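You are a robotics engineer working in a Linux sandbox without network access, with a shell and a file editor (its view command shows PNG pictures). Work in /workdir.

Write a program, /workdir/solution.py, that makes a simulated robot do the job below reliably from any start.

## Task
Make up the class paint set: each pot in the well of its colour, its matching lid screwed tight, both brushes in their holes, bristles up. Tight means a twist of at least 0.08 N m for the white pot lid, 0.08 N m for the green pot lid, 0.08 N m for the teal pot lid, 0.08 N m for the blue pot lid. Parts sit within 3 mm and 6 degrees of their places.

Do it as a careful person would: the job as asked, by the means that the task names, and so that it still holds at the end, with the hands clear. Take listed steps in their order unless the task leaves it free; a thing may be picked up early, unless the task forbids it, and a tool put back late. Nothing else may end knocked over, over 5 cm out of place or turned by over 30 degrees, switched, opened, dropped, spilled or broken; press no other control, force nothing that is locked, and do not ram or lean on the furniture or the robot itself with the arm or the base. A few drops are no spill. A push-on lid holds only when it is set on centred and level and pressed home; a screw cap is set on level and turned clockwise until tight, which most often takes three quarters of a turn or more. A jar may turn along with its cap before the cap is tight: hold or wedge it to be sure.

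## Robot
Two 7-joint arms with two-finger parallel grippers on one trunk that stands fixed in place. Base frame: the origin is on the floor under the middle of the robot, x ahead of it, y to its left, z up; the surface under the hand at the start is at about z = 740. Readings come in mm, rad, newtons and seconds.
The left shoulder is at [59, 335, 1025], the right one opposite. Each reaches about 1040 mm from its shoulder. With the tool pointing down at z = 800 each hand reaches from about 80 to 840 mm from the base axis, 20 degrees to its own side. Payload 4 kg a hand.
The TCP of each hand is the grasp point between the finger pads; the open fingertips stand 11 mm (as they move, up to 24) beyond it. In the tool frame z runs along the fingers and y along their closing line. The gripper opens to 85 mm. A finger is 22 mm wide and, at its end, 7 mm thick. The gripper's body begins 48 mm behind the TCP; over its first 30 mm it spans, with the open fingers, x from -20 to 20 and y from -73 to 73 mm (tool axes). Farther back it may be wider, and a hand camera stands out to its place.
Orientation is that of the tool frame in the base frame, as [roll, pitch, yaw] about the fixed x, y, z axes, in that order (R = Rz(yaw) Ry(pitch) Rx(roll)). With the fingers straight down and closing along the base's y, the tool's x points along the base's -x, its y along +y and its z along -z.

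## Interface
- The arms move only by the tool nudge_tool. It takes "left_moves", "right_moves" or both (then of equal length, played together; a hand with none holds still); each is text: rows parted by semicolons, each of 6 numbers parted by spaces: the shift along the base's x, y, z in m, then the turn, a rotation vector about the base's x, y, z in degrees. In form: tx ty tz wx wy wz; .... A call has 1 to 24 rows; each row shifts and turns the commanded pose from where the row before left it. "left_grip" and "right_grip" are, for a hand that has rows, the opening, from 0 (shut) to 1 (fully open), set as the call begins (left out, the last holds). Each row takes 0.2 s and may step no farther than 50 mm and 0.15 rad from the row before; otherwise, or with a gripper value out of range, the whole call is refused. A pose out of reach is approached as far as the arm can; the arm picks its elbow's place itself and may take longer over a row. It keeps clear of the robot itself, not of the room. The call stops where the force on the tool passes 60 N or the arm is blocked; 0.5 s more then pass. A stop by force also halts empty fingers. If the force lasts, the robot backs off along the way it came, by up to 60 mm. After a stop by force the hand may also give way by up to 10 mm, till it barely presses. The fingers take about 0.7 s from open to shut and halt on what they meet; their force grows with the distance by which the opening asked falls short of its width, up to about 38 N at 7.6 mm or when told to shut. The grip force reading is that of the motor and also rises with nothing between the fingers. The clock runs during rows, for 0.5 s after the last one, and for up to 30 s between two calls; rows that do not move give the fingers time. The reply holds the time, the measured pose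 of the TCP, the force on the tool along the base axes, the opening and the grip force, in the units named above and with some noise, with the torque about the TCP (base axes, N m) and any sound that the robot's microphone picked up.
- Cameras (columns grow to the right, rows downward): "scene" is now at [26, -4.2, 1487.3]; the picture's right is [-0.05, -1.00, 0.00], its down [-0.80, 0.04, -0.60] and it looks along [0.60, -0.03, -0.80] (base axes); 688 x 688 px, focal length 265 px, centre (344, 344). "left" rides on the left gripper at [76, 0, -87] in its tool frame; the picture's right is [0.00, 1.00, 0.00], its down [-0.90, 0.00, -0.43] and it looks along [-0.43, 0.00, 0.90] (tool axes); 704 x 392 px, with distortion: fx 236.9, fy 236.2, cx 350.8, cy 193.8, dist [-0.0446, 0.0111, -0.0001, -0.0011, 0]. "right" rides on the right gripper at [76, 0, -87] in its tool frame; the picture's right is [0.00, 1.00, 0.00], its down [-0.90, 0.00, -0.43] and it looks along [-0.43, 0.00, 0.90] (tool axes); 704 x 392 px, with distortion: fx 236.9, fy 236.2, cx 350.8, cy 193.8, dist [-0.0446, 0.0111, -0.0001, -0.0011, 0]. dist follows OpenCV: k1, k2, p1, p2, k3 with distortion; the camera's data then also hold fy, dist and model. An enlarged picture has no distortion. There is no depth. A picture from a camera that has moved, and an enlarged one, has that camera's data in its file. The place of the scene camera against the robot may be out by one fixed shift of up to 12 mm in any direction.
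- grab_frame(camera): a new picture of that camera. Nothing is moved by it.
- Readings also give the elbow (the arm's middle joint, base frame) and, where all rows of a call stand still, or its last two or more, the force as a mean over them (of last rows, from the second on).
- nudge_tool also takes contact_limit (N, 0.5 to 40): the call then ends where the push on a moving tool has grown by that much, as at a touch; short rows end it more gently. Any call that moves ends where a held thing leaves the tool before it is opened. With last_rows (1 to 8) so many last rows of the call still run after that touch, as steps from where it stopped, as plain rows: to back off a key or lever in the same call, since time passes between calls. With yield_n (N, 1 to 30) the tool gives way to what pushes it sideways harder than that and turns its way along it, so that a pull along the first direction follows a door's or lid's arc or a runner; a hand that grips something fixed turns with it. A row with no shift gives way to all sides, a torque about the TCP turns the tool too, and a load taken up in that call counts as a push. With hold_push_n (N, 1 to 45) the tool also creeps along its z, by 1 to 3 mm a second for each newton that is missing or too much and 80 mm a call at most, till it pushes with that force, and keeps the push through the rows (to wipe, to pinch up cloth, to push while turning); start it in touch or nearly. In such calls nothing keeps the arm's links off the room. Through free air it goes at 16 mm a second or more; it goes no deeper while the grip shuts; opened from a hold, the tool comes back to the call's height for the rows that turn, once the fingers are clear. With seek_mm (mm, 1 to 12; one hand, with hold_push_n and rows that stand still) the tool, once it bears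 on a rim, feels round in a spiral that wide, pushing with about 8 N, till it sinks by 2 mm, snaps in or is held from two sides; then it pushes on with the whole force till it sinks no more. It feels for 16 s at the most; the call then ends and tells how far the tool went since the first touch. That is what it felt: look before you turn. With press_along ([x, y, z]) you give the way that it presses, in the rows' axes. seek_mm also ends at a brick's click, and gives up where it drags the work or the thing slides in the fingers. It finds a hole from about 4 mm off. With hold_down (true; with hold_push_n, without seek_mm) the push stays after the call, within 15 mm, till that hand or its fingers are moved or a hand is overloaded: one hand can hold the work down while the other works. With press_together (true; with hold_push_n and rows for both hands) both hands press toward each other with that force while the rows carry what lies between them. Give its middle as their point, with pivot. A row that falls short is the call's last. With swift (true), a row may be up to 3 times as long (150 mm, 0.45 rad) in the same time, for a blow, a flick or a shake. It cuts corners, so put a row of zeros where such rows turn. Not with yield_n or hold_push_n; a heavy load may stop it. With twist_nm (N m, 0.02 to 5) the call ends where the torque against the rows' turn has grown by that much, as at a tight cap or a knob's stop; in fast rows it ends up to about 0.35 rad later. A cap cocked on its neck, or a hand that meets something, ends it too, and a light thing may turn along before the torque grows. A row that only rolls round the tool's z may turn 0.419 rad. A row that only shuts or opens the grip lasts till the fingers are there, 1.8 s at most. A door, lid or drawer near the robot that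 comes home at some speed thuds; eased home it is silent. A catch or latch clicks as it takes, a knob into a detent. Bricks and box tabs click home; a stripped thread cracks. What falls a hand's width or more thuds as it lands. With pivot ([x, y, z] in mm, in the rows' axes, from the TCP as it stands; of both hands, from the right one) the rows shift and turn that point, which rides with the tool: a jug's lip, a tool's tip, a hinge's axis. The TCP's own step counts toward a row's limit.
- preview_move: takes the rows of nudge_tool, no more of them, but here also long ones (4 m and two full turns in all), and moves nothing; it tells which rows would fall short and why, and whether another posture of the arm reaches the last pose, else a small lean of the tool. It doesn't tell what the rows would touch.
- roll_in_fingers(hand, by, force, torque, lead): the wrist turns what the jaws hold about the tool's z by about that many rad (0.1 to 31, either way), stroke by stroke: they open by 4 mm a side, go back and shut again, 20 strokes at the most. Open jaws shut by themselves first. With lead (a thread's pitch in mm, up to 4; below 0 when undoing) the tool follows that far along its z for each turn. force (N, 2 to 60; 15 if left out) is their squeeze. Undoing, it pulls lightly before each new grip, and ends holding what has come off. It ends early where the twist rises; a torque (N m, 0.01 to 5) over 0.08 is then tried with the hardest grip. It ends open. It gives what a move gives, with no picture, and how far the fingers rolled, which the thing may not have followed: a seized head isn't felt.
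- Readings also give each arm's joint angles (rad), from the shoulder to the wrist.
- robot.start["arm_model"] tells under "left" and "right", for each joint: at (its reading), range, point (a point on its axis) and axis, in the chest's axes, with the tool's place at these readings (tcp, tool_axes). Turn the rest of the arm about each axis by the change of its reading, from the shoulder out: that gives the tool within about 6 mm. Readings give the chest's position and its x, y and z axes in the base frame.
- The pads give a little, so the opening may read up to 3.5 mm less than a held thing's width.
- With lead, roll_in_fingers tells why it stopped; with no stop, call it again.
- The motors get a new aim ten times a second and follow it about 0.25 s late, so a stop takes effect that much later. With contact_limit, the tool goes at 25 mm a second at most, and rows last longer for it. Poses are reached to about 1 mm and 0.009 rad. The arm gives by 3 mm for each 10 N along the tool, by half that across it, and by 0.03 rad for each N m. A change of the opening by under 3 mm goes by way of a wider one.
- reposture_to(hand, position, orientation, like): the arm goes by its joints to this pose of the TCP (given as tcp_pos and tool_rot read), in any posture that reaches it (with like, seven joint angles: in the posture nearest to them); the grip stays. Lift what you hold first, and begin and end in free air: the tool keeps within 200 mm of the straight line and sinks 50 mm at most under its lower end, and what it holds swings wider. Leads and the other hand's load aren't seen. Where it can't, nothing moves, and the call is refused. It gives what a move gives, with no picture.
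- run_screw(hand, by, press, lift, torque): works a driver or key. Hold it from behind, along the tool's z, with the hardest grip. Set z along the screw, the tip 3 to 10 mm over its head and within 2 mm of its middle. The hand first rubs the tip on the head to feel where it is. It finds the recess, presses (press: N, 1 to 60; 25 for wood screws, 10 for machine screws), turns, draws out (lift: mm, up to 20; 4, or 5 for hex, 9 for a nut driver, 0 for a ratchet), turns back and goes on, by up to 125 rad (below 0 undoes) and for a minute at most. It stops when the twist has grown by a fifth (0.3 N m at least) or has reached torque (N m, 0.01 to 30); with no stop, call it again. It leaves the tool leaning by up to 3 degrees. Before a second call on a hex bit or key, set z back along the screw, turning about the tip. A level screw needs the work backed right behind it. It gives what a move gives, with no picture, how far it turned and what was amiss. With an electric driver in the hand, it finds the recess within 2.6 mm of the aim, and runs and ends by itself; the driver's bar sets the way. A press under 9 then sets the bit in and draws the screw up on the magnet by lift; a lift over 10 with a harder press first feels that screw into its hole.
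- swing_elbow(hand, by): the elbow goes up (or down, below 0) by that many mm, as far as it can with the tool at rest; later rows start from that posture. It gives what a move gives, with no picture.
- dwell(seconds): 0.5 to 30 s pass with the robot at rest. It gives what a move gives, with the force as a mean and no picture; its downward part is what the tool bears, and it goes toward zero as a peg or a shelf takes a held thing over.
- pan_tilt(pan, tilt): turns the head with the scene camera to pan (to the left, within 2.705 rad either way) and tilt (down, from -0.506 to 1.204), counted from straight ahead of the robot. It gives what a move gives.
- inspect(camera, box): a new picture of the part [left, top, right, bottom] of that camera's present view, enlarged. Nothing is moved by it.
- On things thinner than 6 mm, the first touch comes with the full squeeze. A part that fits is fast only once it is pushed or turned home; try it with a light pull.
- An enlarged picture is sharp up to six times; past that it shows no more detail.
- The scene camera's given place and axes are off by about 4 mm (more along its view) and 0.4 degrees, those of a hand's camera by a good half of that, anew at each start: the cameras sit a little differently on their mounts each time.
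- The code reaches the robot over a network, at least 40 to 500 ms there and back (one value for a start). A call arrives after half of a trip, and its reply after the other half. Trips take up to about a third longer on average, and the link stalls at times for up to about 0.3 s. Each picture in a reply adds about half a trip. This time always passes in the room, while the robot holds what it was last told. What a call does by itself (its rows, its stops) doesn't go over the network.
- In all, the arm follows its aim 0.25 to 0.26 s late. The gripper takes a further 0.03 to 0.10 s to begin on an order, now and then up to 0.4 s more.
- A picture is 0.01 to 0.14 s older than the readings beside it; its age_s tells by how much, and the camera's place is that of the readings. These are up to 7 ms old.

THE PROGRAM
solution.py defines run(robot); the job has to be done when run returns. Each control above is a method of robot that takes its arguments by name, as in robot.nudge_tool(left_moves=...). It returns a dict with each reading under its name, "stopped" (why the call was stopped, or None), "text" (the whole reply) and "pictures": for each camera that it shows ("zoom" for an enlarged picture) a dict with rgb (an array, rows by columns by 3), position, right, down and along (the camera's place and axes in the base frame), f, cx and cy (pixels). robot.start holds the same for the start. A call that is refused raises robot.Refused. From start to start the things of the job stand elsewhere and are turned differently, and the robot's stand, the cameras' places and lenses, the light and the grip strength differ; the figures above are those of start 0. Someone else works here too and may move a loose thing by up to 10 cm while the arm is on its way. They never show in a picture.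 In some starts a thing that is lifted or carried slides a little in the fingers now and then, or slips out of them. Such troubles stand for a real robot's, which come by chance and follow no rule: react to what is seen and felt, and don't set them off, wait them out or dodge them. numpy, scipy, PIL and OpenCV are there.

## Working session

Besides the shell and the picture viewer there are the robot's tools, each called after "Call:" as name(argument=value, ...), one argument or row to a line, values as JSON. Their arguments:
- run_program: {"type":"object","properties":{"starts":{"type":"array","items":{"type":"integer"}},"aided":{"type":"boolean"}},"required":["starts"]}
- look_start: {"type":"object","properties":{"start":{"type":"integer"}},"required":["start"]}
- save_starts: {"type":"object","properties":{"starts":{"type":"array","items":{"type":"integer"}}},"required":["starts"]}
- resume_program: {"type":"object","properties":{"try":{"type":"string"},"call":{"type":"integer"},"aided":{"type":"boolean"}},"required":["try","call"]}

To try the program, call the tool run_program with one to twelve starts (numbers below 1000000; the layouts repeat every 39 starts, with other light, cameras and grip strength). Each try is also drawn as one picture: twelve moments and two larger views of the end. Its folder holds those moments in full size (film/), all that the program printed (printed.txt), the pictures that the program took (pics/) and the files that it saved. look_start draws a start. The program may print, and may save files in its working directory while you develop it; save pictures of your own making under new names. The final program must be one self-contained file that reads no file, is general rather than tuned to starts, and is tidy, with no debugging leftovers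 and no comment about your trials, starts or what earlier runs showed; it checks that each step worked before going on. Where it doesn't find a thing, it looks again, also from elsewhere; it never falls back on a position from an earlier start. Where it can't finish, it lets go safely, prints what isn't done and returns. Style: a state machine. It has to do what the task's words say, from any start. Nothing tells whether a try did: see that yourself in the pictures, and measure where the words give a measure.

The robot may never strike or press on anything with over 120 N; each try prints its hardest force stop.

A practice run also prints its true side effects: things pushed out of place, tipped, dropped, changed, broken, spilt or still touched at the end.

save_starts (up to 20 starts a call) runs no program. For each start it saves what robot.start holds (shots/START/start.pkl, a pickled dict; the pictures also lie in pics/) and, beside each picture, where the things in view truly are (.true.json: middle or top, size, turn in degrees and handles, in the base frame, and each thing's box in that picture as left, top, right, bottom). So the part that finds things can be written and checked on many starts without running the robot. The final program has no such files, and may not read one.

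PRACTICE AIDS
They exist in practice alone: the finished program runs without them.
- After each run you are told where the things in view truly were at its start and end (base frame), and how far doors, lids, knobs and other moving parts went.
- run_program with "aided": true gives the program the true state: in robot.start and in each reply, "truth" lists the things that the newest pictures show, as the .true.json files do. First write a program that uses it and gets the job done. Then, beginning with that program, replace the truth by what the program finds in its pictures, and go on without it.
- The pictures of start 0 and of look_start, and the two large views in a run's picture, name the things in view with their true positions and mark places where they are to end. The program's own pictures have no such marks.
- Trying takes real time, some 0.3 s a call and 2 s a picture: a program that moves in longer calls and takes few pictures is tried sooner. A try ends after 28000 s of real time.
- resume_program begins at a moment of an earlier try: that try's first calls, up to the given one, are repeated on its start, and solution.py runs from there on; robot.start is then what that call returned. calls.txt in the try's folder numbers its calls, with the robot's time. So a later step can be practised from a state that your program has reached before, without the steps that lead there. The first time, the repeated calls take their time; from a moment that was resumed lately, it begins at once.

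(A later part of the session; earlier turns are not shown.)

```bash
cd /workdir && cat src/a_geometry.py src/b_shapes.py
```

```text
"""Makes up the class paint set: pots into their wells, lids screwed on, brushes in their holes.

The head camera finds the things and the hand cameras measure them, both by fitting edge models.
A planner picks grips that clear the neighbours and turn fallen parts upright. A state machine
does one transfer at a time and looks at the table again after each. Lengths are in mm.
"""
import contextlib
import functools
import itertools
from collections import Counter, namedtuple

import cv2
import numpy as np
from scipy import ndimage
from scipy.spatial.transform import Rotation

# ---------------------------------------------------------------------------------- geometry

X, Y, UP = np.eye(3)
DOWN = np.diag([-1.0, 1.0, -1.0])


def norm(v):
    return np.linalg.norm(v, axis=-1)


def unit(v):
    return v / (norm(v)[..., None] + 1e-12)


def dot(a, b):
    return np.sum(a * b, axis=-1)


def level(v):
    return v * np.array([1.0, 1.0, 0.0])


def angle_between(a, b):
    return np.arccos(np.clip(dot(unit(a), unit(b)), -1, 1))


def turn(vector):
    return Rotation.from_rotvec(vector).as_matrix()


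def turn_between(start, end):
    """The rotation vector, in base axes, that takes one pose's axes to another's."""
    return Rotation.from_matrix(end[:3, :3] @ start[:3, :3].T).as_rotvec()


def swing(a, b):
    """The least rotation that takes direction a to direction b."""
    return turn(unit(np.cross(a, b)) * angle_between(a, b)[..., None])


def axes(x, z):
    """The rotation with this z axis whose x axis is nearest to x."""
    z = unit(z)
    x = unit(x - z * dot(x, z)[..., None])
    return np.stack([x, np.cross(z, x), np.broadcast_to(z, x.shape)], axis=-1)


def frame(position=(0, 0, 0), rotation=np.eye(3)):
    pose = np.eye(4)
    pose[:3, :3], pose[:3, 3] = rotation, position
    return pose


def inverse(pose):
    return np.linalg.inv(pose)


def shifted(pose, shift):
    return frame(shift) @ pose


def twisted(pose, twist):
    """The pose shifted by twist[:3] and turned about its origin by twist[3:]."""
    return frame(pose[:3, 3] + twist[:3], turn(twist[3:]) @ pose[:3, :3])


def spun(pose, centre, angle):
    """The pose turned about the vertical through a point."""
    return frame(centre, turn(angle * UP)) @ shifted(pose, -centre)


def twist_between(start, end):
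    return np.r_[end[:3, 3] - start[:3, 3], turn_between(start, end)]


def backed_off(pose, distance):
    return pose @ frame(-distance * UP)


def outward(pose, points):
    return points @ pose[:3, :3].T + pose[:3, 3]


def inward(pose, points):
    return (points - pose[:3, 3]) @ pose[:3, :3]


def grid(*ranges):
    return np.stack(np.meshgrid(*ranges, indexing='ij'), -1).reshape(-1, len(ranges)).astype(float)


def compass(count):
    """Evenly spread level directions."""
    angles = np.arange(count) * 2 * np.pi / count
    return np.stack([np.cos(angles), np.sin(angles), 0 * angles], -1)


class Solid:
    """A box, or a cylinder about its own z axis."""

    def __init__(self, pose, half, is_round=False):
        self.pose, self.half, self.is_round = pose, np.array(half, float), is_round

    @classmethod
    def box(cls, low, high):
        low, high = np.minimum(low, high), np.maximum(low, high)
        return cls(frame((low + high) / 2), (high - low) / 2)

    @classmethod
    def rod(cls, radius, low, high):
        return cls(frame(UP * (low + high) / 2), (radius, radius, (high - low) / 2), True)

    def at(self, pose):
        return Solid(pose @ self.pose, self.half, self.is_round)

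    def distance(self, points):
        """Signed distance from the surface."""
        local = inward(self.pose, points)
        over = np.abs(local) - self.half
        if self.is_round:
            over = np.stack([norm(local[..., :2]) - self.half[0], over[..., 2]], -1)
        return norm(np.maximum(over, 0)) + np.minimum(over.max(-1), 0)

    def hides(self, eye, points, grow=0.0):
        """Whether the solid lies between the eye and each point."""
        start, half = inward(self.pose, points), self.half + grow
        way = inward(self.pose, eye) - start + 1e-9
        a, b = (-half - start) / way, (half - start) / way
        enter, leave = np.minimum(a, b), np.maximum(a, b)
        if self.is_round:
            speed = dot(way[..., :2], way[..., :2])
            middle = -dot(start[..., :2], way[..., :2]) / speed
            square = middle ** 2 - (dot(start[..., :2], start[..., :2]) - half[0] ** 2) / speed
            chord = np.sign(square) * np.sqrt(np.abs(square))
            enter[..., :2], leave[..., :2] = (middle - chord)[..., None], (middle + chord)[..., None]
        return np.maximum(enter.max(-1), 0) < np.minimum(leave.min(-1), 1)

    def skin(self, step):
        """Points all over the surface, about a step apart."""
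        ticks = [np.linspace(-h, h, int(np.ceil(2 * h / step)) + 1) for h in self.half]
        points = grid(*ticks)
        points = points[(np.abs(points) > self.half - 1e-6).any(-1)]
        if self.is_round:
            points[:, :2] = unit(points[:, :2]) * np.abs(points[:, :2]).max(-1, keepdims=True)
        return outward(self.pose, points)


# ------------------------------------------------------------------------- the things' shapes

TABLE_Z = 740.0
COLOURS = ('white', 'green', 'teal', 'blue')
WELLS = grid([-99, -33, 33, 99], [-12], [14])
PATCHES = WELLS - 37 * Y
HOLES = grid([-66, 66], [44], [14])
BOARD_HOLES = grid([-40, 30], [80], [9])
WELL_DEPTH, HOLE_DEPTH, BOARD_HOLE_DEPTH = 16.0, 16.0, 12.0
LID_OVERLAP, THREAD_TRAVEL, THREAD_LEAD = 5.0, 4.5, 3.0
SHOULDER, NECK_RADIUS = 15.0, 13.25
LABEL_LOW, LABEL_HIGH, LABEL_HALF = -7.4, 10.9, 15.3


def edge_samples(points, tangents, side_a, side_b, sharp):
    """Rows of point, tangent, the normals of the two faces that meet there, and sharpness.

    A sharp edge shows where either face is seen, a smooth one only where it is the outline.
    """
    columns = np.broadcast_arrays(points, tangents, side_a, side_b)
    return np.hstack([*columns, np.full((len(columns[0]), 1), float(sharp))])


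def line_edge(a, b, side_a, side_b, step=3.0, sharp=True):
    count = max(int(norm(b - a) / step), 1)
    along = (np.arange(count)[:, None] + 0.5) / count
    return edge_samples(a + (b - a) * along, unit(b - a), side_a, side_b, sharp)


def ring_edge(centre, radius, side_a=None, side_b=None, step=3.0):
    """A circle between two faces; one that is left out is the round wall."""
    out = compass(int(2 * np.pi * radius / step))
    return edge_samples(centre + out * radius, np.cross(UP, out), out if side_a is None else side_a,
                        out if side_b is None else side_b, True)


def wall_edges(*profile):
    """The outline of a round wall, given as pairs of height and radius."""
    out = compass(96)
    return np.vstack([line_edge(out[i] * r0 + UP * z0, out[i] * r1 + UP * z1, out[i - 2], out[i + 2],
                                sharp=False)
                      for (z0, r0), (z1, r1) in zip(profile, profile[1:]) for i in range(0, 96, 4)])


def rectangle_edges(centre, half_a, half_b, step):
    face = unit(np.cross(half_a, half_b))
    corners = [centre + a * half_a + b * half_b for a, b in ((1, 1), (-1, 1), (-1, -1), (1, -1))]
    return np.vstack([line_edge(corners[i - 1], corners[i], face, face, step) for i in range(4)])


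def rounded_box_edges(box, radius):
    rows, core = [], box.half - radius
    for k, sign_a, sign_b in itertools.product(range(3), (-1, 1), (-1, 1)):
        along, a, b = np.eye(3)[k], np.eye(3)[k - 1] * sign_a, np.eye(3)[k - 2] * sign_b
        normals = [a * np.cos(t) + b * np.sin(t) for t in np.linspace(0, np.pi / 2, 5)]
        for i in (1, 3):
            middle = box.pose[:3, 3] + (a + b) * core + normals[i] * radius
            rows.append(line_edge(middle - along * core, middle + along * core,
                                  normals[i - 1], normals[i + 1], sharp=False))
    return np.vstack(rows)


def wall_spots(count, radius, heights, across=(0,)):
    """Rows of point and normal on so many sides of a wall."""
    return np.array([np.r_[out * radius + np.cross(UP, out) * a + UP * z, out]
                     for out in compass(count) for z in heights for a in across])


def face_spots(height, radii):
    """Rows of point and normal on the top or the bottom."""
    return np.array([np.r_[out * radius + UP * height, UP * np.sign(height)]
                     for out in compass(8) for radius in radii])


class Shape:
    """Solids for hiding and touching, edges to fit, and spots that bear paint or print."""

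    def __init__(self, name, solids, edges, paint=(), ink=(), step=4.0):
        self.name, self.solids, self.edges = name, solids, np.vstack(edges)
        self.spots = np.vstack([np.zeros((0, 6)), *paint, *ink])
        self.is_ink = np.arange(len(self.spots)) >= sum(map(len, paint))
        self.skin = np.vstack([solid.skin(step) for solid in solids])
        self.radius = norm(self.skin).max()


def pot_shape():
    body = Solid.box((-18, -18, -26), (18, 18, SHOULDER))
    edges = [rounded_box_edges(body, 2.5), wall_edges((SHOULDER, NECK_RADIUS), (26, NECK_RADIUS)),
             ring_edge(26 * UP, NECK_RADIUS - 0.3, UP)]
    edges += [rectangle_edges(out * 18 + UP * (LABEL_LOW + LABEL_HIGH) / 2,
                              np.cross(UP, out) * LABEL_HALF, UP * (LABEL_HIGH - LABEL_LOW) / 2, 4.5)
              for out in compass(4)]
    paint = [wall_spots(4, 18, (-22, -18, -14), (-12, -6, 0, 6, 12)), face_spots(-26, (6, 13)),
             wall_spots(12, NECK_RADIUS, [21])]
    ink = [wall_spots(4, 18, (-3, 1, 5), (-10, -5, 0, 5, 10))]
    return Shape('pot', [body, Solid.rod(NECK_RADIUS, SHOULDER, 26)], edges, paint, ink)


def lid_shape():
    edges = [wall_edges((-6, 17), (6, 17)), ring_edge(6.4 * UP, 16.85, UP), ring_edge(-6.5 * UP, 17, -UP),
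             ring_edge(-6.5 * UP, 14.45, -UP, -UP)]
    paint = [wall_spots(16, 17, [0]), face_spots(6.5, (5, 10, 14)), face_spots(-6.5, (5, 10, 15.5))]
    return Shape('lid', [Solid.rod(17, -6.5, 6.5)], edges, paint)


def brush_shape():
    edges = [wall_edges((-75, 5.6), (21, 5.7), (29, 5.1), (53.5, 4), (58, 4.2), (65, 3.4), (75, 0.5)),
             ring_edge(-75 * UP, 5.5, -UP, step=1.0), ring_edge(29 * UP, 5.1, step=1.5), ring_edge(53.5 * UP, 4)]
    paint = [wall_spots(6, 5.7, range(-70, 26, 5))]
    return Shape('brush', [Solid.rod(5.7, -75, 29), Solid.rod(4, 29, 75)], edges, paint)


def slab_shape(name, half, marks=()):
    top = rectangle_edges(half[2] * UP, half[0] * X, half[1] * Y, 6.0)
    return Shape(name, [Solid(frame(), half)], [top, *marks], step=6.0)


POT, LID, BRUSH = pot_shape(), lid_shape(), brush_shape()
HOLDER = slab_shape('holder', (140, 65, 14),
                    [rectangle_edges(well, 18.5 * X, 18.5 * Y, 4.0) for well in WELLS]
                    + [ring_edge(hole, 6.5, UP, UP, 2.0) for hole in HOLES])
POT_BOARD = slab_shape('pot board', (100, 110, 6))
LID_BOARD = slab_shape('lid board', (100, 110, 9))


class Thing:
    def __init__(self, shape, pose, colour='wood'):
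        self.shape, self.pose, self.colour, self.evidence = shape, pose, colour, None

    def __str__(self):
        return f'{self.colour} {self.shape.name}'

    @property
    def centre(self):
        return self.pose[:3, 3]

    @property
    def axis(self):
        return self.pose[:3, 2]

    @property
    def solids(self):
        return [solid.at(self.pose) for solid in self.shape.solids]

    @property
    def skin(self):
        return outward(self.pose, self.shape.skin)

    def at(self, pose):
        return Thing(self.shape, pose, self.colour)


def solids_of(things):
    return [solid for thing in things for solid in thing.solids]
```

```bash
cd /workdir && cat src/c_views.py src/d_finding.py
```

```text
# ------------------------------------------------------------------ pictures and edge fitting

EDGE_HALF_STRENGTH = 0.03
CHANCE = 0.25
FREE = np.array([10, 10, 10, 0.5, 0.5, 0.5])
SLIDING = np.array([10, 10, 1e-3, 1e-5, 1e-5, 0.3])
RESTING = np.array([10, 10, 1e-3, 0.5, 0.5, 0.5])
HELD_FAST = np.array([0.3, 0.3, 0.3, 0.005, 0.015, 0.005])
HELD_LOOSELY = np.array([2, 0.5, 2, 0.02, 0.1, 0.02])


class Camera:
    """A camera with what has been learnt of it: its colour cast and its error on the mount."""

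    def __init__(self, robot, name):
        self.robot, self.name = robot, name
        self.error, self.table_colour = np.zeros(6), np.ones(3, np.float32)
        self.slack = np.repeat([8.0, 0.007] if name == 'scene' else [2.5, 0.004], 3)
        near_table = grid(range(350, 450, 10), range(-500, 500, 10), [TABLE_Z])
        self.wide = View.of(self, robot.start['pictures'][name])
        self.table_colour = np.median(self.wide.colours(near_table[self.wide.covers(near_table)]), axis=0)

    def zoom(self, mount, point, radius):
        """An enlarged view of the ball round a point, with the camera at this pose."""
        size, lens = np.array(self.wide.rgb.shape[1::-1]), self.wide.lens
        way = inward(mount, point)
        half = size / 2 * np.clip(2 * lens[0, 0] * radius / norm(way) / size[1], 1 / 6, 1)
        middle = np.clip((lens @ way)[:2] / way[2], half, size - half)
        box = [round(edge) for edge in (*(middle - half), *(middle + half))]
        return View.of(self, self.robot.inspect(camera=self.name, box=box)['pictures']['zoom'])


def camera_pose(picture):
    return frame(picture['position'], axes(np.array(picture['right']), np.array(picture['along'])))


def sample(image, pixels):
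    pixels = np.asarray(pixels, np.float32)
    if not pixels.size:
        return np.zeros(pixels.shape[:-1] + image.shape[2:], image.dtype)
    rows = pixels.reshape(len(pixels), -1, 2)
    return cv2.remap(image, rows, None, cv2.INTER_LINEAR).reshape(pixels.shape[:-1] + image.shape[2:])


def has_colour(rgb, colour):
    """Tells colours apart by their hue against the table's, which is (1, 1, 1)."""
    red, green, blue = np.moveaxis(np.log(rgb + 0.03), -1, 0)
    u, v = red - green, blue - green
    if colour == 'teal':
        return (u < -0.2) & (np.abs(v) < -0.5 * u)
    if colour == 'blue':
        return (v > 0.18) & (u > -0.9 * v)
    if colour == 'green':
        return (v < -0.2) & (u > 0.7 * v) & (u < np.where(v < -0.5, 0.06, -0.04))
    if colour == 'yellow':
        return (v < -0.75) & (u > 0.1) & (u < -0.45 * v)
    return (np.abs(u) < 0.16) & (v > -0.13) & (v < 0.18) & ((u > 0.035) | (green > 0.22)) & (green > -0.7)


def colour_mask(rgb, colour):
    return cv2.blur(has_colour(cv2.GaussianBlur(rgb, (0, 0), 1.1), colour).astype(np.float32), (3, 3))


def fine_print(rgb):
    """Where thin dark strokes are gathered, from 0 to 1."""
    light = functools.reduce(np.minimum, cv2.split(cv2.GaussianBlur(rgb, (0, 0), 0.7)))
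    closed = cv2.morphologyEx(light, cv2.MORPH_CLOSE, np.ones((5, 5)))
    return saturate(0.6 * cv2.GaussianBlur((closed - light) / (closed + 0.2), (0, 0), 2.5))


def gradient_tensor(rgb):
    """Products of the gradients (xx, xy, yy), summed over brightness and two hues."""
    red, green, blue = cv2.split(cv2.GaussianBlur(rgb, (0, 0), 0.8))
    light = (red + green + blue) / 3
    layers = [light] + [cv2.GaussianBlur(hue, (0, 0), 0.7) for hue in (2.5 * (red - green), 2 * (blue - green))]
    gx, gy = ([cv2.Sobel(layer, cv2.CV_32F, dx, 1 - dx, scale=1 / 8) for layer in layers] for dx in (1, 0))
    inside = cv2.erode((rgb[..., 1] > 0).astype(np.float32), np.ones((9, 9)))
    gain = inside / (0.3 + 0.7 * cv2.blur(light, (15, 15))) ** 2
    return cv2.merge([sum(map(np.multiply, a, b)) * gain for a, b in ((gx, gx), (gx, gy), (gy, gy))])


def in_strips(image_filter, image, height=240, margin=16):
    """Applies a local filter strip by strip, to spare memory."""
    return np.vstack([image_filter(image[max(top - margin, 0):top + height + margin])[min(top, margin):][:height]
                      for top in range(0, len(image), height)])


class View:
    """A picture, in units of the table's colour, with the place of its camera."""

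    def __init__(self, camera, rgb, lens, mount, gaze=np.eye(4), blinds=()):
        self.camera, self.rgb, self.lens = camera, rgb, lens
        self.mount, self.gaze, self.blinds = mount, gaze, list(blinds)
        self._paint = None, None

    @classmethod
    def of(cls, camera, picture):
        lens = np.array([[picture['f'], 0, picture['cx'] - 0.5],
                         [0, picture['f'], picture['cy'] - 0.5], [0, 0, 1]])
        rgb = (picture['rgb'].astype(np.float32) + 1) / camera.table_colour
        return cls(camera, rgb, lens, camera_pose(picture))

    @property
    def pose(self):
        return self.mount @ twisted(np.eye(4), self.camera.error) @ self.gaze

    @property
    def eye(self):
        return self.pose[:3, 3]

    def project(self, points):
        image = inward(self.pose, points) @ self.lens.T
        return image[..., :2] / np.maximum(image[..., 2:], 1.0)

    def cast(self, pixels, height):
        """Where the rays through these pixels meet a level plane."""
        pixels = np.concatenate([pixels, np.ones_like(pixels[..., :1])], -1)
        rays = pixels @ (self.pose[:3, :3] @ inverse(self.lens)).T
        return self.eye + rays * (height - self.eye[2]) / rays[..., 2:]

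    def colours(self, points):
        return sample(self.rgb, self.project(points))

    def covers(self, points):
        return self.colours(points)[..., 1] > 0

    def shows(self, points, solids):
        seen, eye = self.covers(points), self.eye
        for solid in solids:
            seen &= ~solid.hides(eye, points, -0.9)
        for solid in self.blinds:
            seen &= ~solid.hides(eye, points, 0.8)
        return seen

    def turned(self, rotation, focal, centre, size):
        """The picture that a camera at the same place with other axes would take."""
        lens = np.array([[focal, 0, centre[0]], [0, focal, centre[1]], [0, 0, 1]])
        change = self.pose[:3, :3].T @ rotation
        warp = self.lens @ change @ inverse(lens)
        shrink = self.lens[0, 0] / focal
        rgb = cv2.GaussianBlur(self.rgb, (0, 0), 0.4 * shrink) if shrink > 1.3 else self.rgb
        rgb = cv2.warpPerspective(rgb, warp, size, flags=cv2.INTER_LINEAR | cv2.WARP_INVERSE_MAP,
                                  borderMode=cv2.BORDER_REPLICATE)
        rgb *= cv2.warpPerspective(np.ones(self.rgb.shape[:2], np.uint8), warp, size,
                                   flags=cv2.INTER_NEAREST | cv2.WARP_INVERSE_MAP)[..., None]
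        return View(self.camera, rgb, lens, self.mount, self.gaze @ frame(rotation=change), self.blinds)

    def around(self, point, radius, per_mm=2.0):
        """A cut-out that looks straight at the point."""
        way, half = point - self.eye, int(radius * per_mm)
        return self.turned(axes(self.pose[:3, 0], way), per_mm * norm(way), (half, half),
                           (2 * half + 1, 2 * half + 1))

    def tensor(self):
        return in_strips(gradient_tensor, self.rgb)

    def ink(self):
        return in_strips(fine_print, self.rgb)

    def paint(self, colour):
        """Where the picture shows plain paint of this colour, from 0 to 1."""
        if self._paint[0] != colour:
            paint = in_strips(functools.partial(colour_mask, colour=colour), self.rgb)
            self._paint = colour, paint * (1 - self.ink) if colour == 'white' else paint
        return self._paint[1]


def edge_strength(tensor, nx, ny):
    """The contrast across an edge with this normal; none where the edge runs another way."""
    xx, xy, yy = np.moveaxis(tensor, -1, 0)
    across = xx * nx * nx + 2 * xy * nx * ny + yy * ny * ny
    return np.sqrt(np.maximum(across - 3 * (xx + yy - across), 0))


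def saturate(strength):
    return strength ** 2 / (strength ** 2 + EDGE_HALF_STRENGTH ** 2)


def facing_edges(shape, eye):
    """Which of a shape's edge samples face an eye (or each of several), given in its frame."""
    edges = shape.edges
    a = eye @ edges[:, 6:9].T - dot(edges[:, :3], edges[:, 6:9])
    b = eye @ edges[:, 9:12].T - dot(edges[:, :3], edges[:, 9:12])
    is_mark = dot(edges[:, 6:9], edges[:, 9:12]) > 0.999
    sharp = np.maximum(a, b) > is_mark * 0.25 * norm(eye)[..., None]
    return np.where(edges[:, 12] > 0, sharp, a * b < 0)


def match_edges(thing, view, solids, reach):
    """For each edge sample in sight: its place, its normal, the way to the edge seen, its worth."""
    eye = view.eye
    edges = thing.shape.edges[facing_edges(thing.shape, inward(thing.pose, eye))]
    points = outward(thing.pose, edges[:, :3])
    seen = view.shows(points, solids + thing.solids)
    points = points[seen]
    normals = np.cross(edges[seen, 3:6] @ thing.pose[:3, :3].T, unit(points - eye))
    length, normals = norm(normals), unit(normals)
    pixels = view.project(points)
    step = view.project(points + normals) - pixels
    tangent = unit(view.project(points + edges[seen, 3:6] @ thing.pose[:3, :3].T) - pixels)
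    offsets = np.linspace(-reach, reach, 2 * int(max(10, 3 * reach)) + 1)
    tensors = sample(view.tensor, pixels[:, None] + step[:, None] * offsets[:, None])
    strength = edge_strength(tensors, -tangent[:, 1:], tangent[:, :1])
    strength = ndimage.gaussian_filter1d(strength, 0.2 / (offsets[1] - offsets[0]), mode='nearest')
    is_peak = np.zeros(strength.shape, bool)
    is_peak[:, 1:-1] = (strength[:, 1:-1] >= strength[:, :-2]) & (strength[:, 1:-1] > strength[:, 2:])
    appeal = is_peak * np.sqrt(strength) * saturate(strength) * np.exp(-1.5 * (offsets / reach) ** 2)
    best = (np.arange(len(points)), appeal.argmax(-1))
    return points, normals, offsets[best[1]], saturate(strength[best]) * is_peak[best], length


def refine(things, views, solids=(), slack=FREE, reaches=(4, 2.5, 1.5, 1.2), cameras=(), home=None):
    """Moves the things, and these cameras on their mounts, till their edges lie on those seen.

    The slack tells how far a thing is likely to be from its home, or else from where it starts.
    """
    stiffness = np.concatenate([slack] * len(things) + [camera.slack for camera in cameras]) ** -2.0
    moved = np.concatenate([np.zeros(6) if home is None else twist_between(home, thing.pose) for thing in things]
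                           + [camera.error for camera in cameras])
    for reach in reaches:
        rows, gaps, worths = [], [], []
        for (i, thing), view in itertools.product(enumerate(things), views):
            others = list(solids) + solids_of(other for other in things if other is not thing)
            points, normals, gap, worth, length = match_edges(thing, view, others, reach)
            row = np.zeros((len(points), len(things) + len(cameras), 2, 3))
            row[:, i] = np.stack([normals, np.cross(points - thing.centre, normals)], 1)
            if view.camera in cameras:
                pull = np.stack([normals, np.cross(points - view.eye, normals)], 1)
                row[:, len(things) + cameras.index(view.camera)] = -pull @ view.mount[:3, :3]
            rows.append(row.reshape(len(points), len(moved)))
            gaps.append(gap)
            worths.append(worth * length)
        rows, gaps, worths = np.vstack(rows), np.concatenate(gaps), np.concatenate(worths)
        step = np.zeros(len(moved))
        for scale in reach * np.array([0.8, 0.4, 0.25]):
            weighted = rows.T * 4 * worths / (1 + ((gaps - rows @ step) / scale) ** 2) ** 2
            step = np.linalg.solve(weighted @ rows + np.diag(stiffness), weighted @ gaps - stiffness * moved)
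        moved += step
        for thing, twist in zip(things, step.reshape(-1, 6)):
            thing.pose = twisted(thing.pose, twist)
        for camera, error in zip(cameras, moved.reshape(-1, 6)[len(things):]):
            camera.error = error.copy()


def match_spots(thing, view, solids):
    """For each spot of paint or print in sight: how well it looks the part, how squarely it is seen."""
    points = outward(thing.pose, thing.shape.spots[:, :3])
    facing = dot(thing.shape.spots[:, 3:] @ thing.pose[:3, :3].T, unit(view.eye - points))
    pixels = view.project(points)
    return (np.where(thing.shape.is_ink, sample(view.ink, pixels), sample(view.paint(thing.colour), pixels)),
            np.maximum(facing, 0) * view.shows(points, solids + thing.solids))


Evidence = namedtuple('Evidence', 'gain edges surface')


def evidence(thing, views, solids=()):
    """How much speaks for the thing in all, and the shares of its edges and surface that show."""
    found, total = np.zeros(2), np.zeros(2)
    for view in views:
        _, _, gap, worth, length = match_edges(thing, view, list(solids), 1.5)
        found[0] += np.sum(length * worth * np.exp(-(gap / 1.1) ** 2))
        total[0] += np.sum(length)
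        if len(thing.shape.spots):
            worth, area = match_spots(thing, view, list(solids))
            found[1] += np.sum(area * worth)
            total[1] += np.sum(area)
    return Evidence(np.sum(found - CHANCE * total), *((found + 1.5) / (total + 3)))


# ----------------------------------------------------------------------------- finding things

WORK_LOW, WORK_HIGH = np.array([280, -680]), np.array([1000, 680])
FLIP = frame(rotation=DOWN)


def mosaic(views):
    """Joins pictures from one place into one that looks straight down at the table."""
    eye, per_mm = views[0].eye, 1.5
    centre = (WORK_HIGH - eye[:2])[::-1] * per_mm
    size = tuple(int(length * per_mm) for length in (WORK_HIGH - WORK_LOW)[::-1])
    straight_down = axes(-Y, -UP), per_mm * (eye[2] - TABLE_Z), centre, size
    whole = views[0].turned(*straight_down)
    for view in views[1:]:
        np.copyto(whole.rgb, view.turned(*straight_down).rgb, where=whole.rgb == 0)
    return whole


def attitudes(tilts, step, spins=(0,)):
    """Rotations whose z axis leans by each of the tilts to all sides. All angles are degrees."""
    return np.array([Rotation.from_euler('ZYZ', (way, tilt, spin), degrees=True).as_matrix()
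                     for tilt in tilts for spin in spins for way in
                     np.linspace(0, 360, int(360 * np.sin(np.radians(tilt)) / step) + 1, endpoint=False)])


ATTITUDES = {POT: attitudes([*range(0, 136, 15), 180], 15, range(0, 90, 15)),
             LID: attitudes(range(0, 181, 10), 10),
             BRUSH: attitudes([0, 4, 8, 12, 80, 90, 100], 3),
             HOLDER: attitudes([0], 1, range(0, 360, 3)),
             POT_BOARD: attitudes([0], 1, range(0, 180, 3)),
             LID_BOARD: attitudes([0], 1, range(0, 180, 3))}


def template_gains(thing, view, rotations, shifts, cell):
    """A rough measure of the evidence for the thing in each rotation and at each shift."""
    shape, eye = thing.shape, view.eye
    stride = max(round(cell * view.lens[0, 0] / inward(view.pose, thing.centre)[2]), 1)
    edges = (cv2.dilate(saturate(edge_strength(view.tensor, -ty, tx)), np.ones((stride | 1,) * 2))
             for tx, ty, _ in compass(16)[:8].astype(np.float32))
    surfaces = [view.paint(thing.colour), view.ink] if len(shape.spots) else []
    layers = np.stack([cv2.GaussianBlur(layer, (0, 0), 0.4 * stride)[::stride, ::stride] - (CHANCE + 0.1)
                       for layer in itertools.chain(edges, surfaces)])

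    def cells(pixels):
        return np.rint(pixels / stride).astype(int) @ (1, layers.shape[2])

    moves, move_of = np.unique(cells(view.project(thing.centre + shifts) - view.project(thing.centre)),
                               return_inverse=True)
    eyes = (eye - thing.centre) @ rotations
    features = np.vstack([shape.edges[:, :6], shape.spots])
    squareness = unit(eyes) @ shape.spots[:, 3:].T
    which, index = np.nonzero(np.hstack([facing_edges(shape, eyes), squareness > 0.1]))
    for solid in shape.solids:
        seen = ~solid.hides(eyes[which], features[index, :3], -0.9)
        which, index = which[seen], index[seen]
    offsets, ways = np.einsum('nij,nkj->kni', rotations[which], features[index].reshape(-1, 2, 3))
    pixels = view.project(thing.centre + offsets)
    tx, ty = (view.project(thing.centre + offsets + ways) - pixels).T
    cosine, is_edge = ways @ unit(eye - thing.centre), index < len(shape.edges)
    layer = np.where(is_edge, np.rint(np.arctan2(ty, tx) * 8 / np.pi).astype(int) % 8,
                     8 + np.r_[np.zeros(len(shape.edges), int), shape.is_ink][index])
    weights = np.where(is_edge, np.sqrt(np.abs(1 - cosine ** 2)), cosine).astype(np.float32)
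    places, ends = cells(pixels) + layer * layers[0].size, np.searchsorted(which, range(1, len(rotations)))
    return np.array([weight @ layers.take(place[:, None] + moves, mode='clip')
                     for weight, place in zip(np.split(weights, ends), np.split(places, ends))])[:, move_of]


def best_guesses(thing, views, rotations, shifts, cell, count):
    """The likeliest poses among those given, with axes that differ."""
    gains = sum(template_gains(thing, view, rotations, shifts, cell) for view in views)
    best, guesses = gains.max(1), []
    while len(guesses) < count and np.isfinite(best).any():
        k = best.argmax()
        guesses.append(thing.at(frame(thing.centre + shifts[gains[k].argmax()], rotations[k])))
        best[angle_between(rotations[:, :, 2], rotations[k, :, 2]) < 0.45] = -np.inf
    return guesses


def find_slab(shape, view, centres, rotations=None):
    """The best fit of the holder or a board with its middle at one of these places."""
    middle = np.r_[centres.mean(0)[:2], TABLE_Z + shape.solids[0].half[2]]
    rotations = ATTITUDES[shape] if rotations is None else rotations
    slab, = best_guesses(Thing(shape, frame(middle)), [view], rotations, level(centres - middle), 4, 1)
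    refine([slab], [view], slack=SLIDING, reaches=(6, 4, 2.5, 1.5))
    return slab


def looks_flipped(lid, views, solids=()):
    """Whether the face taken for a lid's top is its hollow, which is dark just inside the rim."""
    pairs, vote = compass(48)[:, None] * np.array([[15.6], [13.1]]), 0.0
    for view in views:
        facing = lid.axis @ unit(view.eye - lid.centre)
        points = outward(lid.pose, pairs + UP * 6.5 * np.sign(facing))
        points = points[view.shows(points, solids).all(1)]
        if abs(facing) > 0.2 and len(points) > len(pairs) / 3:
            rim, inside = np.log(view.colours(points).max(-1)).T
            vote += facing * (0.33 - np.percentile(rim - inside, 75))
    return vote < 0


def locate(thing, views, solids, shifts):
    """The best fit of a part, in any attitude, near the place where it is thought to be."""
    views = [view.around(thing.centre, thing.shape.radius + norm(shifts).max() + 5) for view in views]
    rotations = ATTITUDES[thing.shape]
    guesses = best_guesses(thing, views, rotations[is_flat(rotations)], shifts, 2, 3)
    guesses += best_guesses(thing, views, rotations[~is_flat(rotations)], shifts, 2, 4)
    slack = FREE if len(views) > 1 else RESTING
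    for guess in guesses:
        if slack is RESTING:
            guess.pose = set_down(guess, views[0].eye, solids)
        if guess.shape is LID and guess.axis @ thing.axis < 0:
            guess.pose = guess.pose @ FLIP
        refine([guess], views, solids, slack)
        if guess.shape is LID and looks_flipped(guess, views, solids):
            guess.pose = guess.pose @ FLIP
            refine([guess], views, solids, slack, (1.5, 1.2))
        guess.evidence = evidence(guess, views, solids)
    return max(guesses, key=merit)


def locate_held(part, views):
    """The best fit of a part between the pads, in the tool's frame. Most likely it has not slid."""
    views = [view.around(part.centre, part.shape.radius + 25, scale) for view, scale in zip(views, (3, 2))]
    home, pads, guesses = part.pose, 12 * UP, [part.at(part.pose)]
    shifts = grid(range(-14, 15, 2), [0], range(-14, 15, 2))
    for lean in np.radians(range(-30, 31, 5)):
        swung = part.at(frame(pads, turn(lean * Y)) @ shifted(home, -pads))
        guesses += best_guesses(swung, views, swung.pose[None, :3, :3], shifts, 2, 1)
    for guess in [part, *guesses]:
        refine([guess], views, (), HELD_FAST if guess is part else HELD_LOOSELY, (4, 2.5, 1.5, 1, 1), home=home)
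        guess.evidence = evidence(guess, views)
    best = max(guesses, key=lambda guess: guess.evidence.gain - norm(twist_between(home, guess.pose) / HELD_LOOSELY))
    best = best if best.evidence.gain > 1.1 * part.evidence.gain + 2 else part
    if best.shape is LID and looks_flipped(best, views[:1]):
        best.pose = best.pose @ FLIP
    return best


def is_flat(pose):
    """Whether a part in this attitude stands on an end or lies on a side."""
    return np.abs(pose[..., 2, :3]).max(-1) > 0.995


def merit(guess):
    """Of two fits about as good, the one that rests flat is the likelier, the more so if upright."""
    return guess.evidence.gain * (1 + 0.06 * is_flat(guess.pose) + 0.05 * (guess.axis[2] > 0.99))


def set_down(thing, eye, solids):
    """Slides a thing along its line of sight to where it rests on the table, or on or in a slab."""
    ray, skin = (eye - thing.centre) / (eye - thing.centre)[2], thing.skin
    lifts = TABLE_Z - skin[:, 2].min() + np.arange(0, 30, 2)
    if thing.shape is BRUSH and thing.axis[2] > 0.9:
        return shifted(thing.pose, ray * (lifts[0] + 6))
    trials = skin + lifts[:, None, None] * ray
    depths = np.max([0 * lifts] + [-solid.distance(trials).min(-1) for solid in solids
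                                   if solid.half[0] > 50], axis=0)
    return shifted(thing.pose, ray * lifts[np.argmin(depths + 0.25 * lifts)])


def silhouettes(view, things, margin):
    mask = np.zeros(view.rgb.shape[:2], np.uint8)
    for thing in things:
        cv2.fillConvexPoly(mask, cv2.convexHull(view.project(thing.skin).astype(np.int32)), 1)
    return cv2.dilate(mask, np.ones((2 * margin + 1,) * 2)) > 0


class Backdrop:
    """What stands behind the work, known by its long foot edges: a step with a leaning wall on it."""
    STEP, LEAN = 64.0, 0.25

    def __init__(self, view, slabs):
        x = np.arange(max(slab.centre[0] for slab in slabs) + 50, WORK_HIGH[0], 2 / 3)
        self.y = np.arange(WORK_LOW[1], WORK_HIGH[1], 2)
        edges = saturate(1.5 * edge_strength(view.tensor, 0, 1)) * ~silhouettes(view, slabs, 12)
        edges = sample(edges, view.project(grid(x, self.y, [TABLE_Z])).reshape(len(x), -1, 2))
        is_long = cv2.blur(cv2.dilate(edges, np.ones((7, 1))), (50, 1)) > 0.65
        front = np.where(is_long, x[:, None] - 1, WORK_HIGH[0]).min(0)
        front = np.minimum(front, np.percentile(front, 30) + 20)
        self.x = np.minimum(ndimage.grey_opening(front, 80), ndimage.minimum_filter1d(front, 43) + 2)

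    def distance(self, points):
        height, depth = points[..., 2] - TABLE_Z, points[..., 0] - np.interp(points[..., 1], self.y, self.x)
        return np.minimum(np.maximum(-depth, height - self.STEP), self.LEAN * height - depth)

    def foreground(self, view):
        """The pixels of a view from above that show the table in front of it."""
        foot = view.project(np.stack([self.x - 3, self.y, np.full(len(self.y), TABLE_Z)], -1))[::-1]
        rows, columns = np.indices(view.rgb.shape[:2], sparse=True)
        return rows > np.interp(columns, *foot.T)


def colour_spots(view, shape, colour, is_open):
    """The pixels round which a colour is gathered, leaving out areas too large for a part."""
    mask = (view.paint(colour) > 0.3) & is_open
    mask = cv2.morphologyEx(mask.astype(np.uint8), cv2.MORPH_OPEN, np.ones((5, 5)))
    _, blobs, stats, _ = cv2.connectedComponentsWithStats(mask)
    mask[stats[blobs, cv2.CC_STAT_AREA] > 12000] = 0
    size = min(shape.radius, 45)
    density, spots = cv2.GaussianBlur(mask.astype(np.float32), (0, 0), 0.7 * size), []
    while len(spots) < 6 and density.max() * size ** 2 > 45:
        spots.append(np.array(cv2.minMaxLoc(density)[3]))
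        cv2.circle(density, spots[-1], int(2 * size), 0, -1)
    return spots


def sightings(view, shape, colour, is_open, solids):
    """The fair fits of a part at the places of its colour in a view from above."""
    reach = {POT: 22, LID: 14, BRUSH: 50}[shape]
    shifts = grid(range(-reach, reach + 1, 2), range(-reach, reach + 1, 2), [0])
    heights = (TABLE_Z + 12, TABLE_Z + 81) if shape is BRUSH else (TABLE_Z + 0.7 * shape.radius,)
    fits = [locate(Thing(shape, frame(view.cast(spot, height)), colour), [view], solids, shifts)
            for spot in colour_spots(view, shape, colour, is_open) for height in heights]
    return [fit for fit in fits if fit.evidence.edges > 0.38 and fit.evidence.surface > 0.25
            and fit.evidence.gain > (10 if shape is LID else 20)]
```

```bash
cd /workdir && cat dev/tail.py && cat lg.sh st.sh sm.sh && tail -40 solution.py
```

```text
# ======================= DEV ONLY
import pickle as _pk, time as _time, traceback as _tb
np.set_printoptions(precision=2, suppress=True, linewidth=220)
_L=[];_T=[0.];_PICS=[];_J=[None]
def log(*a): _L.append(f'{_T[0]:6.1f} '+' '.join(str(x) for x in a))
def _tw(a,b):
    t=twist_between(a,b);return np.r_[t[:3],np.degrees(t[3:])].round(1)
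class _R:
    def __init__(s,r): s._r=r;s.start=r.start;s.Refused=r.Refused;s.n=0
    def __getattr__(s,name):
        f=getattr(s._r,name)
        def g(**k):
            s.n+=1
            if _T[0]>2400: raise RuntimeError('too long')
            try: r=f(**k)
            except s.Refused as e: log('  REFUSED',name,e);raise
            _T[0]=r.get('time_s',_T[0])
            if name=='inspect':
                j=_J[0];p={x:v for x,v in r['pictures']['zoom'].items() if x!='rgb'}
                a={a.side:a for a in j.arms}.get(k['camera'])
                p.update(cam=k['camera'],t=_T[0],tool=a and a.pose,opening=a and a.opening,truth=r.get('truth'),state=_J[1:][-1],key=name_of(j.key),grip=j.grip,last_grip=j.last_grip,
                  errors=[c.error for c in [j.head]+[a.camera for a in j.arms]],things=[(t.shape.name,t.colour,t.pose) for t in j.world.others()] if j.world else [])
                _PICS.append(p)
            elif name=='preview_move':
                for x in r:
                    if 'short' in x: log('  PREVIEW',x,r[x])
            else:
                side=k.get('hand') or [x for x in ('left','right') if x+'_moves' in k][0]
                o={x:(round(v,2) if isinstance(v,float) else v) for x,v in k.items() if 'moves' not in x and x not in('like','position','orientation','hand')}
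                log(f'  #{s.n}',side[0],name[:5],o or '',np.array(r[side+'_tcp_pos']),'F',np.array(r[side+'_wrist_force']),'Mz',r[side+'_moment'][2],'op',r[side+'_opening'],r[side+'_gripper_force'],'q',np.array(r[side+'_joint angles']).round(1),(r['stopped'] or '')[:110],*[f'{x}: {r[x]}' for x in r if 'reach' in x or 'sound' in x or 'heard' in x or 'went' in x])
            return r
        return g
def _wrap(cls,name,after=None,before=None):
    f=getattr(cls,name)
    def g(self,*a,**k):
        b=before(self,*a,**k) if before else None
        try: r=f(self,*a,**k)
        except Mishap as e: raise
        if after: after(self,r,b,*a)
        return r
    g.__name__=name;setattr(cls,name,g)
for _n in 'set_up survey search measure pick carry put_down insert release screw check_lid abandon recover finish'.split():
    _wrap(Job,_n,before=lambda s,n=_n:(_J.append(n),log('STATE',n,name_of(s.key),'pic',len(_PICS))))
_wrap(Job,'measure_part',lambda s,r,b:log(' measured',s.part,s.part.centre,s.part.axis))
_wrap(Job,'set_up',lambda s,r,b:log(' holder',s.world.holder.centre,[c.error*[1,1,1,57,57,57] for c in [s.head]+[a.camera for a in s.arms]]))
_wrap(Job,'measure_grip',lambda s,r,b:log(' in hand','SLID' if r else '',_tw(inverse(b),inverse(s.grip))),lambda s:s.last_grip)
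_wrap(Job,'measure_holder',lambda s,r,b:log(' holder seen',_tw(s.goal.pose,r@s.goal.pose),'target',(r@s.goal.pose@s.grip)[:3,3],'tool z',(s.goal.pose@s.grip)[:3,2]))
_wrap(Job,'approach',lambda s,r,b,arm,pose:log(' approach fix',r[:3,3],'err',_tw(r@pose,arm.pose),'tool z',pose[:3,2],'w',s.hold.width))
def _upd(s,r,b,*a):
    for k in POTS+LIDS+BRUSHES:
        if k not in s.parts: log(' missing',name_of(k))
        elif b.get(k) is not s.parts[k]: log(' found',s.parts[k],s.parts[k].centre,s.parts[k].axis,np.array(s.parts[k].evidence))
_wrap(World,'seek',_upd,lambda s,*a:dict(s.parts))
_wrap(World,'move_slab',None,lambda s,slab,pose:log(' slab moved',slab,_tw(slab.pose,pose)))
_print=print
def print(x):
    if x.startswith('Not'): _print(x)
    log('PRINT',x)
def run(robot):
    try:
        _J[0]=Job(_R(robot));_J[0].run()
    except Exception: log(_tb.format_exc());_print(_tb.format_exc()[-400:])
    open('log.txt','w').write('\n'.join(_L)+'\n');_pk.dump(_PICS,open('pics.pkl','wb'))
#!/bin/bash
# lg.sh run t0 t1 [q]   or  lg.sh run 'pattern' nlines
if [[ "$2" =~ ^[0-9.]+$ ]]; then awk -v a=$2 -v b=$3 '$1>=a && $1<=b' /workdir/runs/$1/log.txt; else grep -m1 -A$3 "$2" /workdir/runs/$1/log.txt; fi | sed -E "s/ +/ /g; s/nudge //; s/'//g; s/(left|right)_grip/g/; s/\[ /[/g; s/ \]/]/g; s/contact_limit/cl/; s/, hold_push_n: 6, press_along: \[0, 0, -1\]//; s/stopped in row ([0-9]+) \([a-z]+ hand\)/STOP \1/" | if [ "$4" = q ]; then cat; else sed -E 's/ q \[[^]]*\]//'; fi | cut -c1-${W:-150}
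#!/bin/bash
# st.sh run t0 t1 : states and measurements only
awk -v a=$2 -v b=$3 '$1>=a && $1<=b' /workdir/runs/$1/log.txt | grep -E "STATE (meas|put|ins|scr|ab|sea|rel)|measured|PRINT|found|missing|in hand|approach|holder seen|slab" | sed -E 's/ +/ /g; s/\[ /[/g; s/ \]/]/g; s/STATE //; s/fix.*tool/tool/; s/([0-9]\.[0-9])[0-9]/\1/g' | cut -c1-120
#!/bin/bash
for d in /workdir/runs/$1_start*; do echo "== ${d##*start}: $(grep -c SLID $d/log.txt) slid, $(grep -c 'STATE abandon' $d/log.txt) abandon, $(grep -c seek_mm $d/log.txt) seek, $(grep -c 'STATE pick' $d/log.txt) picks"; grep PRINT $d/log.txt | grep -v "Not done" | cut -c14- | sed -E 's/stopped in row [0-9]+ \([a-z]+ hand\): //; s/; the commanded.*//' | sort | uniq -c | sed -E 's/ +/ /g'; done

    def park(self):
        """Takes the arm out of the head camera's sight, and into its easiest posture."""
        if self.is_parked:
            return
        if self.pose[2, 3] < PARK_Z - 10:
            self.send(steps_along(self.aim, self.path_to(self.rest, PARK_Z)[:2], 40))
        path, easiest = self.path_to(self.rest, PARK_Z), self.joints_for(self.rest)
        if self.can_follow(path):
            self.move(*path)
        if not self.reposture(self.rest, easiest):
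            self.unwind()
            if not self.reposture(self.rest, easiest):
                raise Mishap('the arm is wound up')
        self.is_parked = True

    def unwind(self):
        """Holds the hand out with upper arm and wrist nearly straight, where they can flip over."""
        with contextlib.suppress(self.robot.Refused):
            self.read(self.robot.swing_elbow(hand=self.side, by=300))
        joints = np.array([self.joints_for(self.pose)[0], 0.15, 0, 1.6, 0, 0.25, 0])
        for like in np.linspace(self.joints, joints, 3):
            self.reposture(self.pose_for(joints), like)

    def look(self, point, radius):
        view = self.camera.zoom(self.pose @ HAND_CAMERA, point, radius)
        view.mount[:3, 3] = (self.pose @ HAND_CAMERA)[:3, 3]
        view.blinds = [solid.at(self.pose) for solid in tool_solids(self.opening)[:9]]
        return view


Camera=lambda *a:None
def run(robot):
    np.set_printoptions(precision=1,suppress=True)
    a=Arm(robot,'left');f=a.reposture
    def g(*k):
        r=f(*k);print(r,a.joints,a.pose[:3,3]);return r
    a.reposture=g
    for _ in range(3):
        with contextlib.suppress(Mishap): a.park()
```

```bash
cd /workdir && ls runs | tail -20; du -sh runs; df -h . | tail -1; cat runs/017_start53/printed.txt | sort | uniq -c | sort -rn | head; sed -n 170,210p runs/017_start53/calls.txt | cut -c1-160
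```

```text
016_start23
016_start24
016_start6
016_start8
016_start9
017_start26
017_start28
017_start30
017_start32
017_start37
017_start38
017_start39
017_start47
017_start50
017_start51
017_start53
017_start62
018_start53
019_start53
020_start53
4.2G	runs
/dev/vda        252G  5.8G   76G   8% /
      2 Not done: yellow brush
      1 Not done: white lid
      1 Not done: teal pot
      1 Not done: teal lid
      1 Not done: green lid
      1 Not done: blue lid
170 314.8 s inspect
171 315.4 s inspect
172 317.0 s preview_move
173 320.9 s nudge_tool
174 321.4 s inspect
175 321.9 s preview_move
176 324.8 s nudge_tool
177 325.2 s inspect
178 328.1 s nudge_tool
179 328.5 s preview_move
180 333.4 s nudge_tool
181 334.5 s reposture_to
182 335.0 s preview_move
183 341.6 s nudge_tool
184 343.5 s nudge_tool
185 343.9 s inspect
186 345.5 s nudge_tool
187 348.2 s nudge_tool
188 349.9 s nudge_tool
189 351.6 s nudge_tool
190 352.0 s inspect
191 352.5 s inspect
192 354.2 s preview_move
193 360.1 s nudge_tool
194 362.5 s nudge_tool
195 362.9 s inspect
196 363.5 s inspect
197 364.6 s inspect
198 365.2 s inspect
199 366.8 s preview_move
200 368.1 s nudge_tool
201 370.4 s nudge_tool
202 370.8 s preview_move
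203 372.5 s nudge_tool
204 372.9 s preview_move
205 374.6 s nudge_tool
206 375.0 s preview_move
207 376.7 s nudge_tool
208 377.1 s preview_move
209 378.8 s nudge_tool
210 379.2 s preview_move
```

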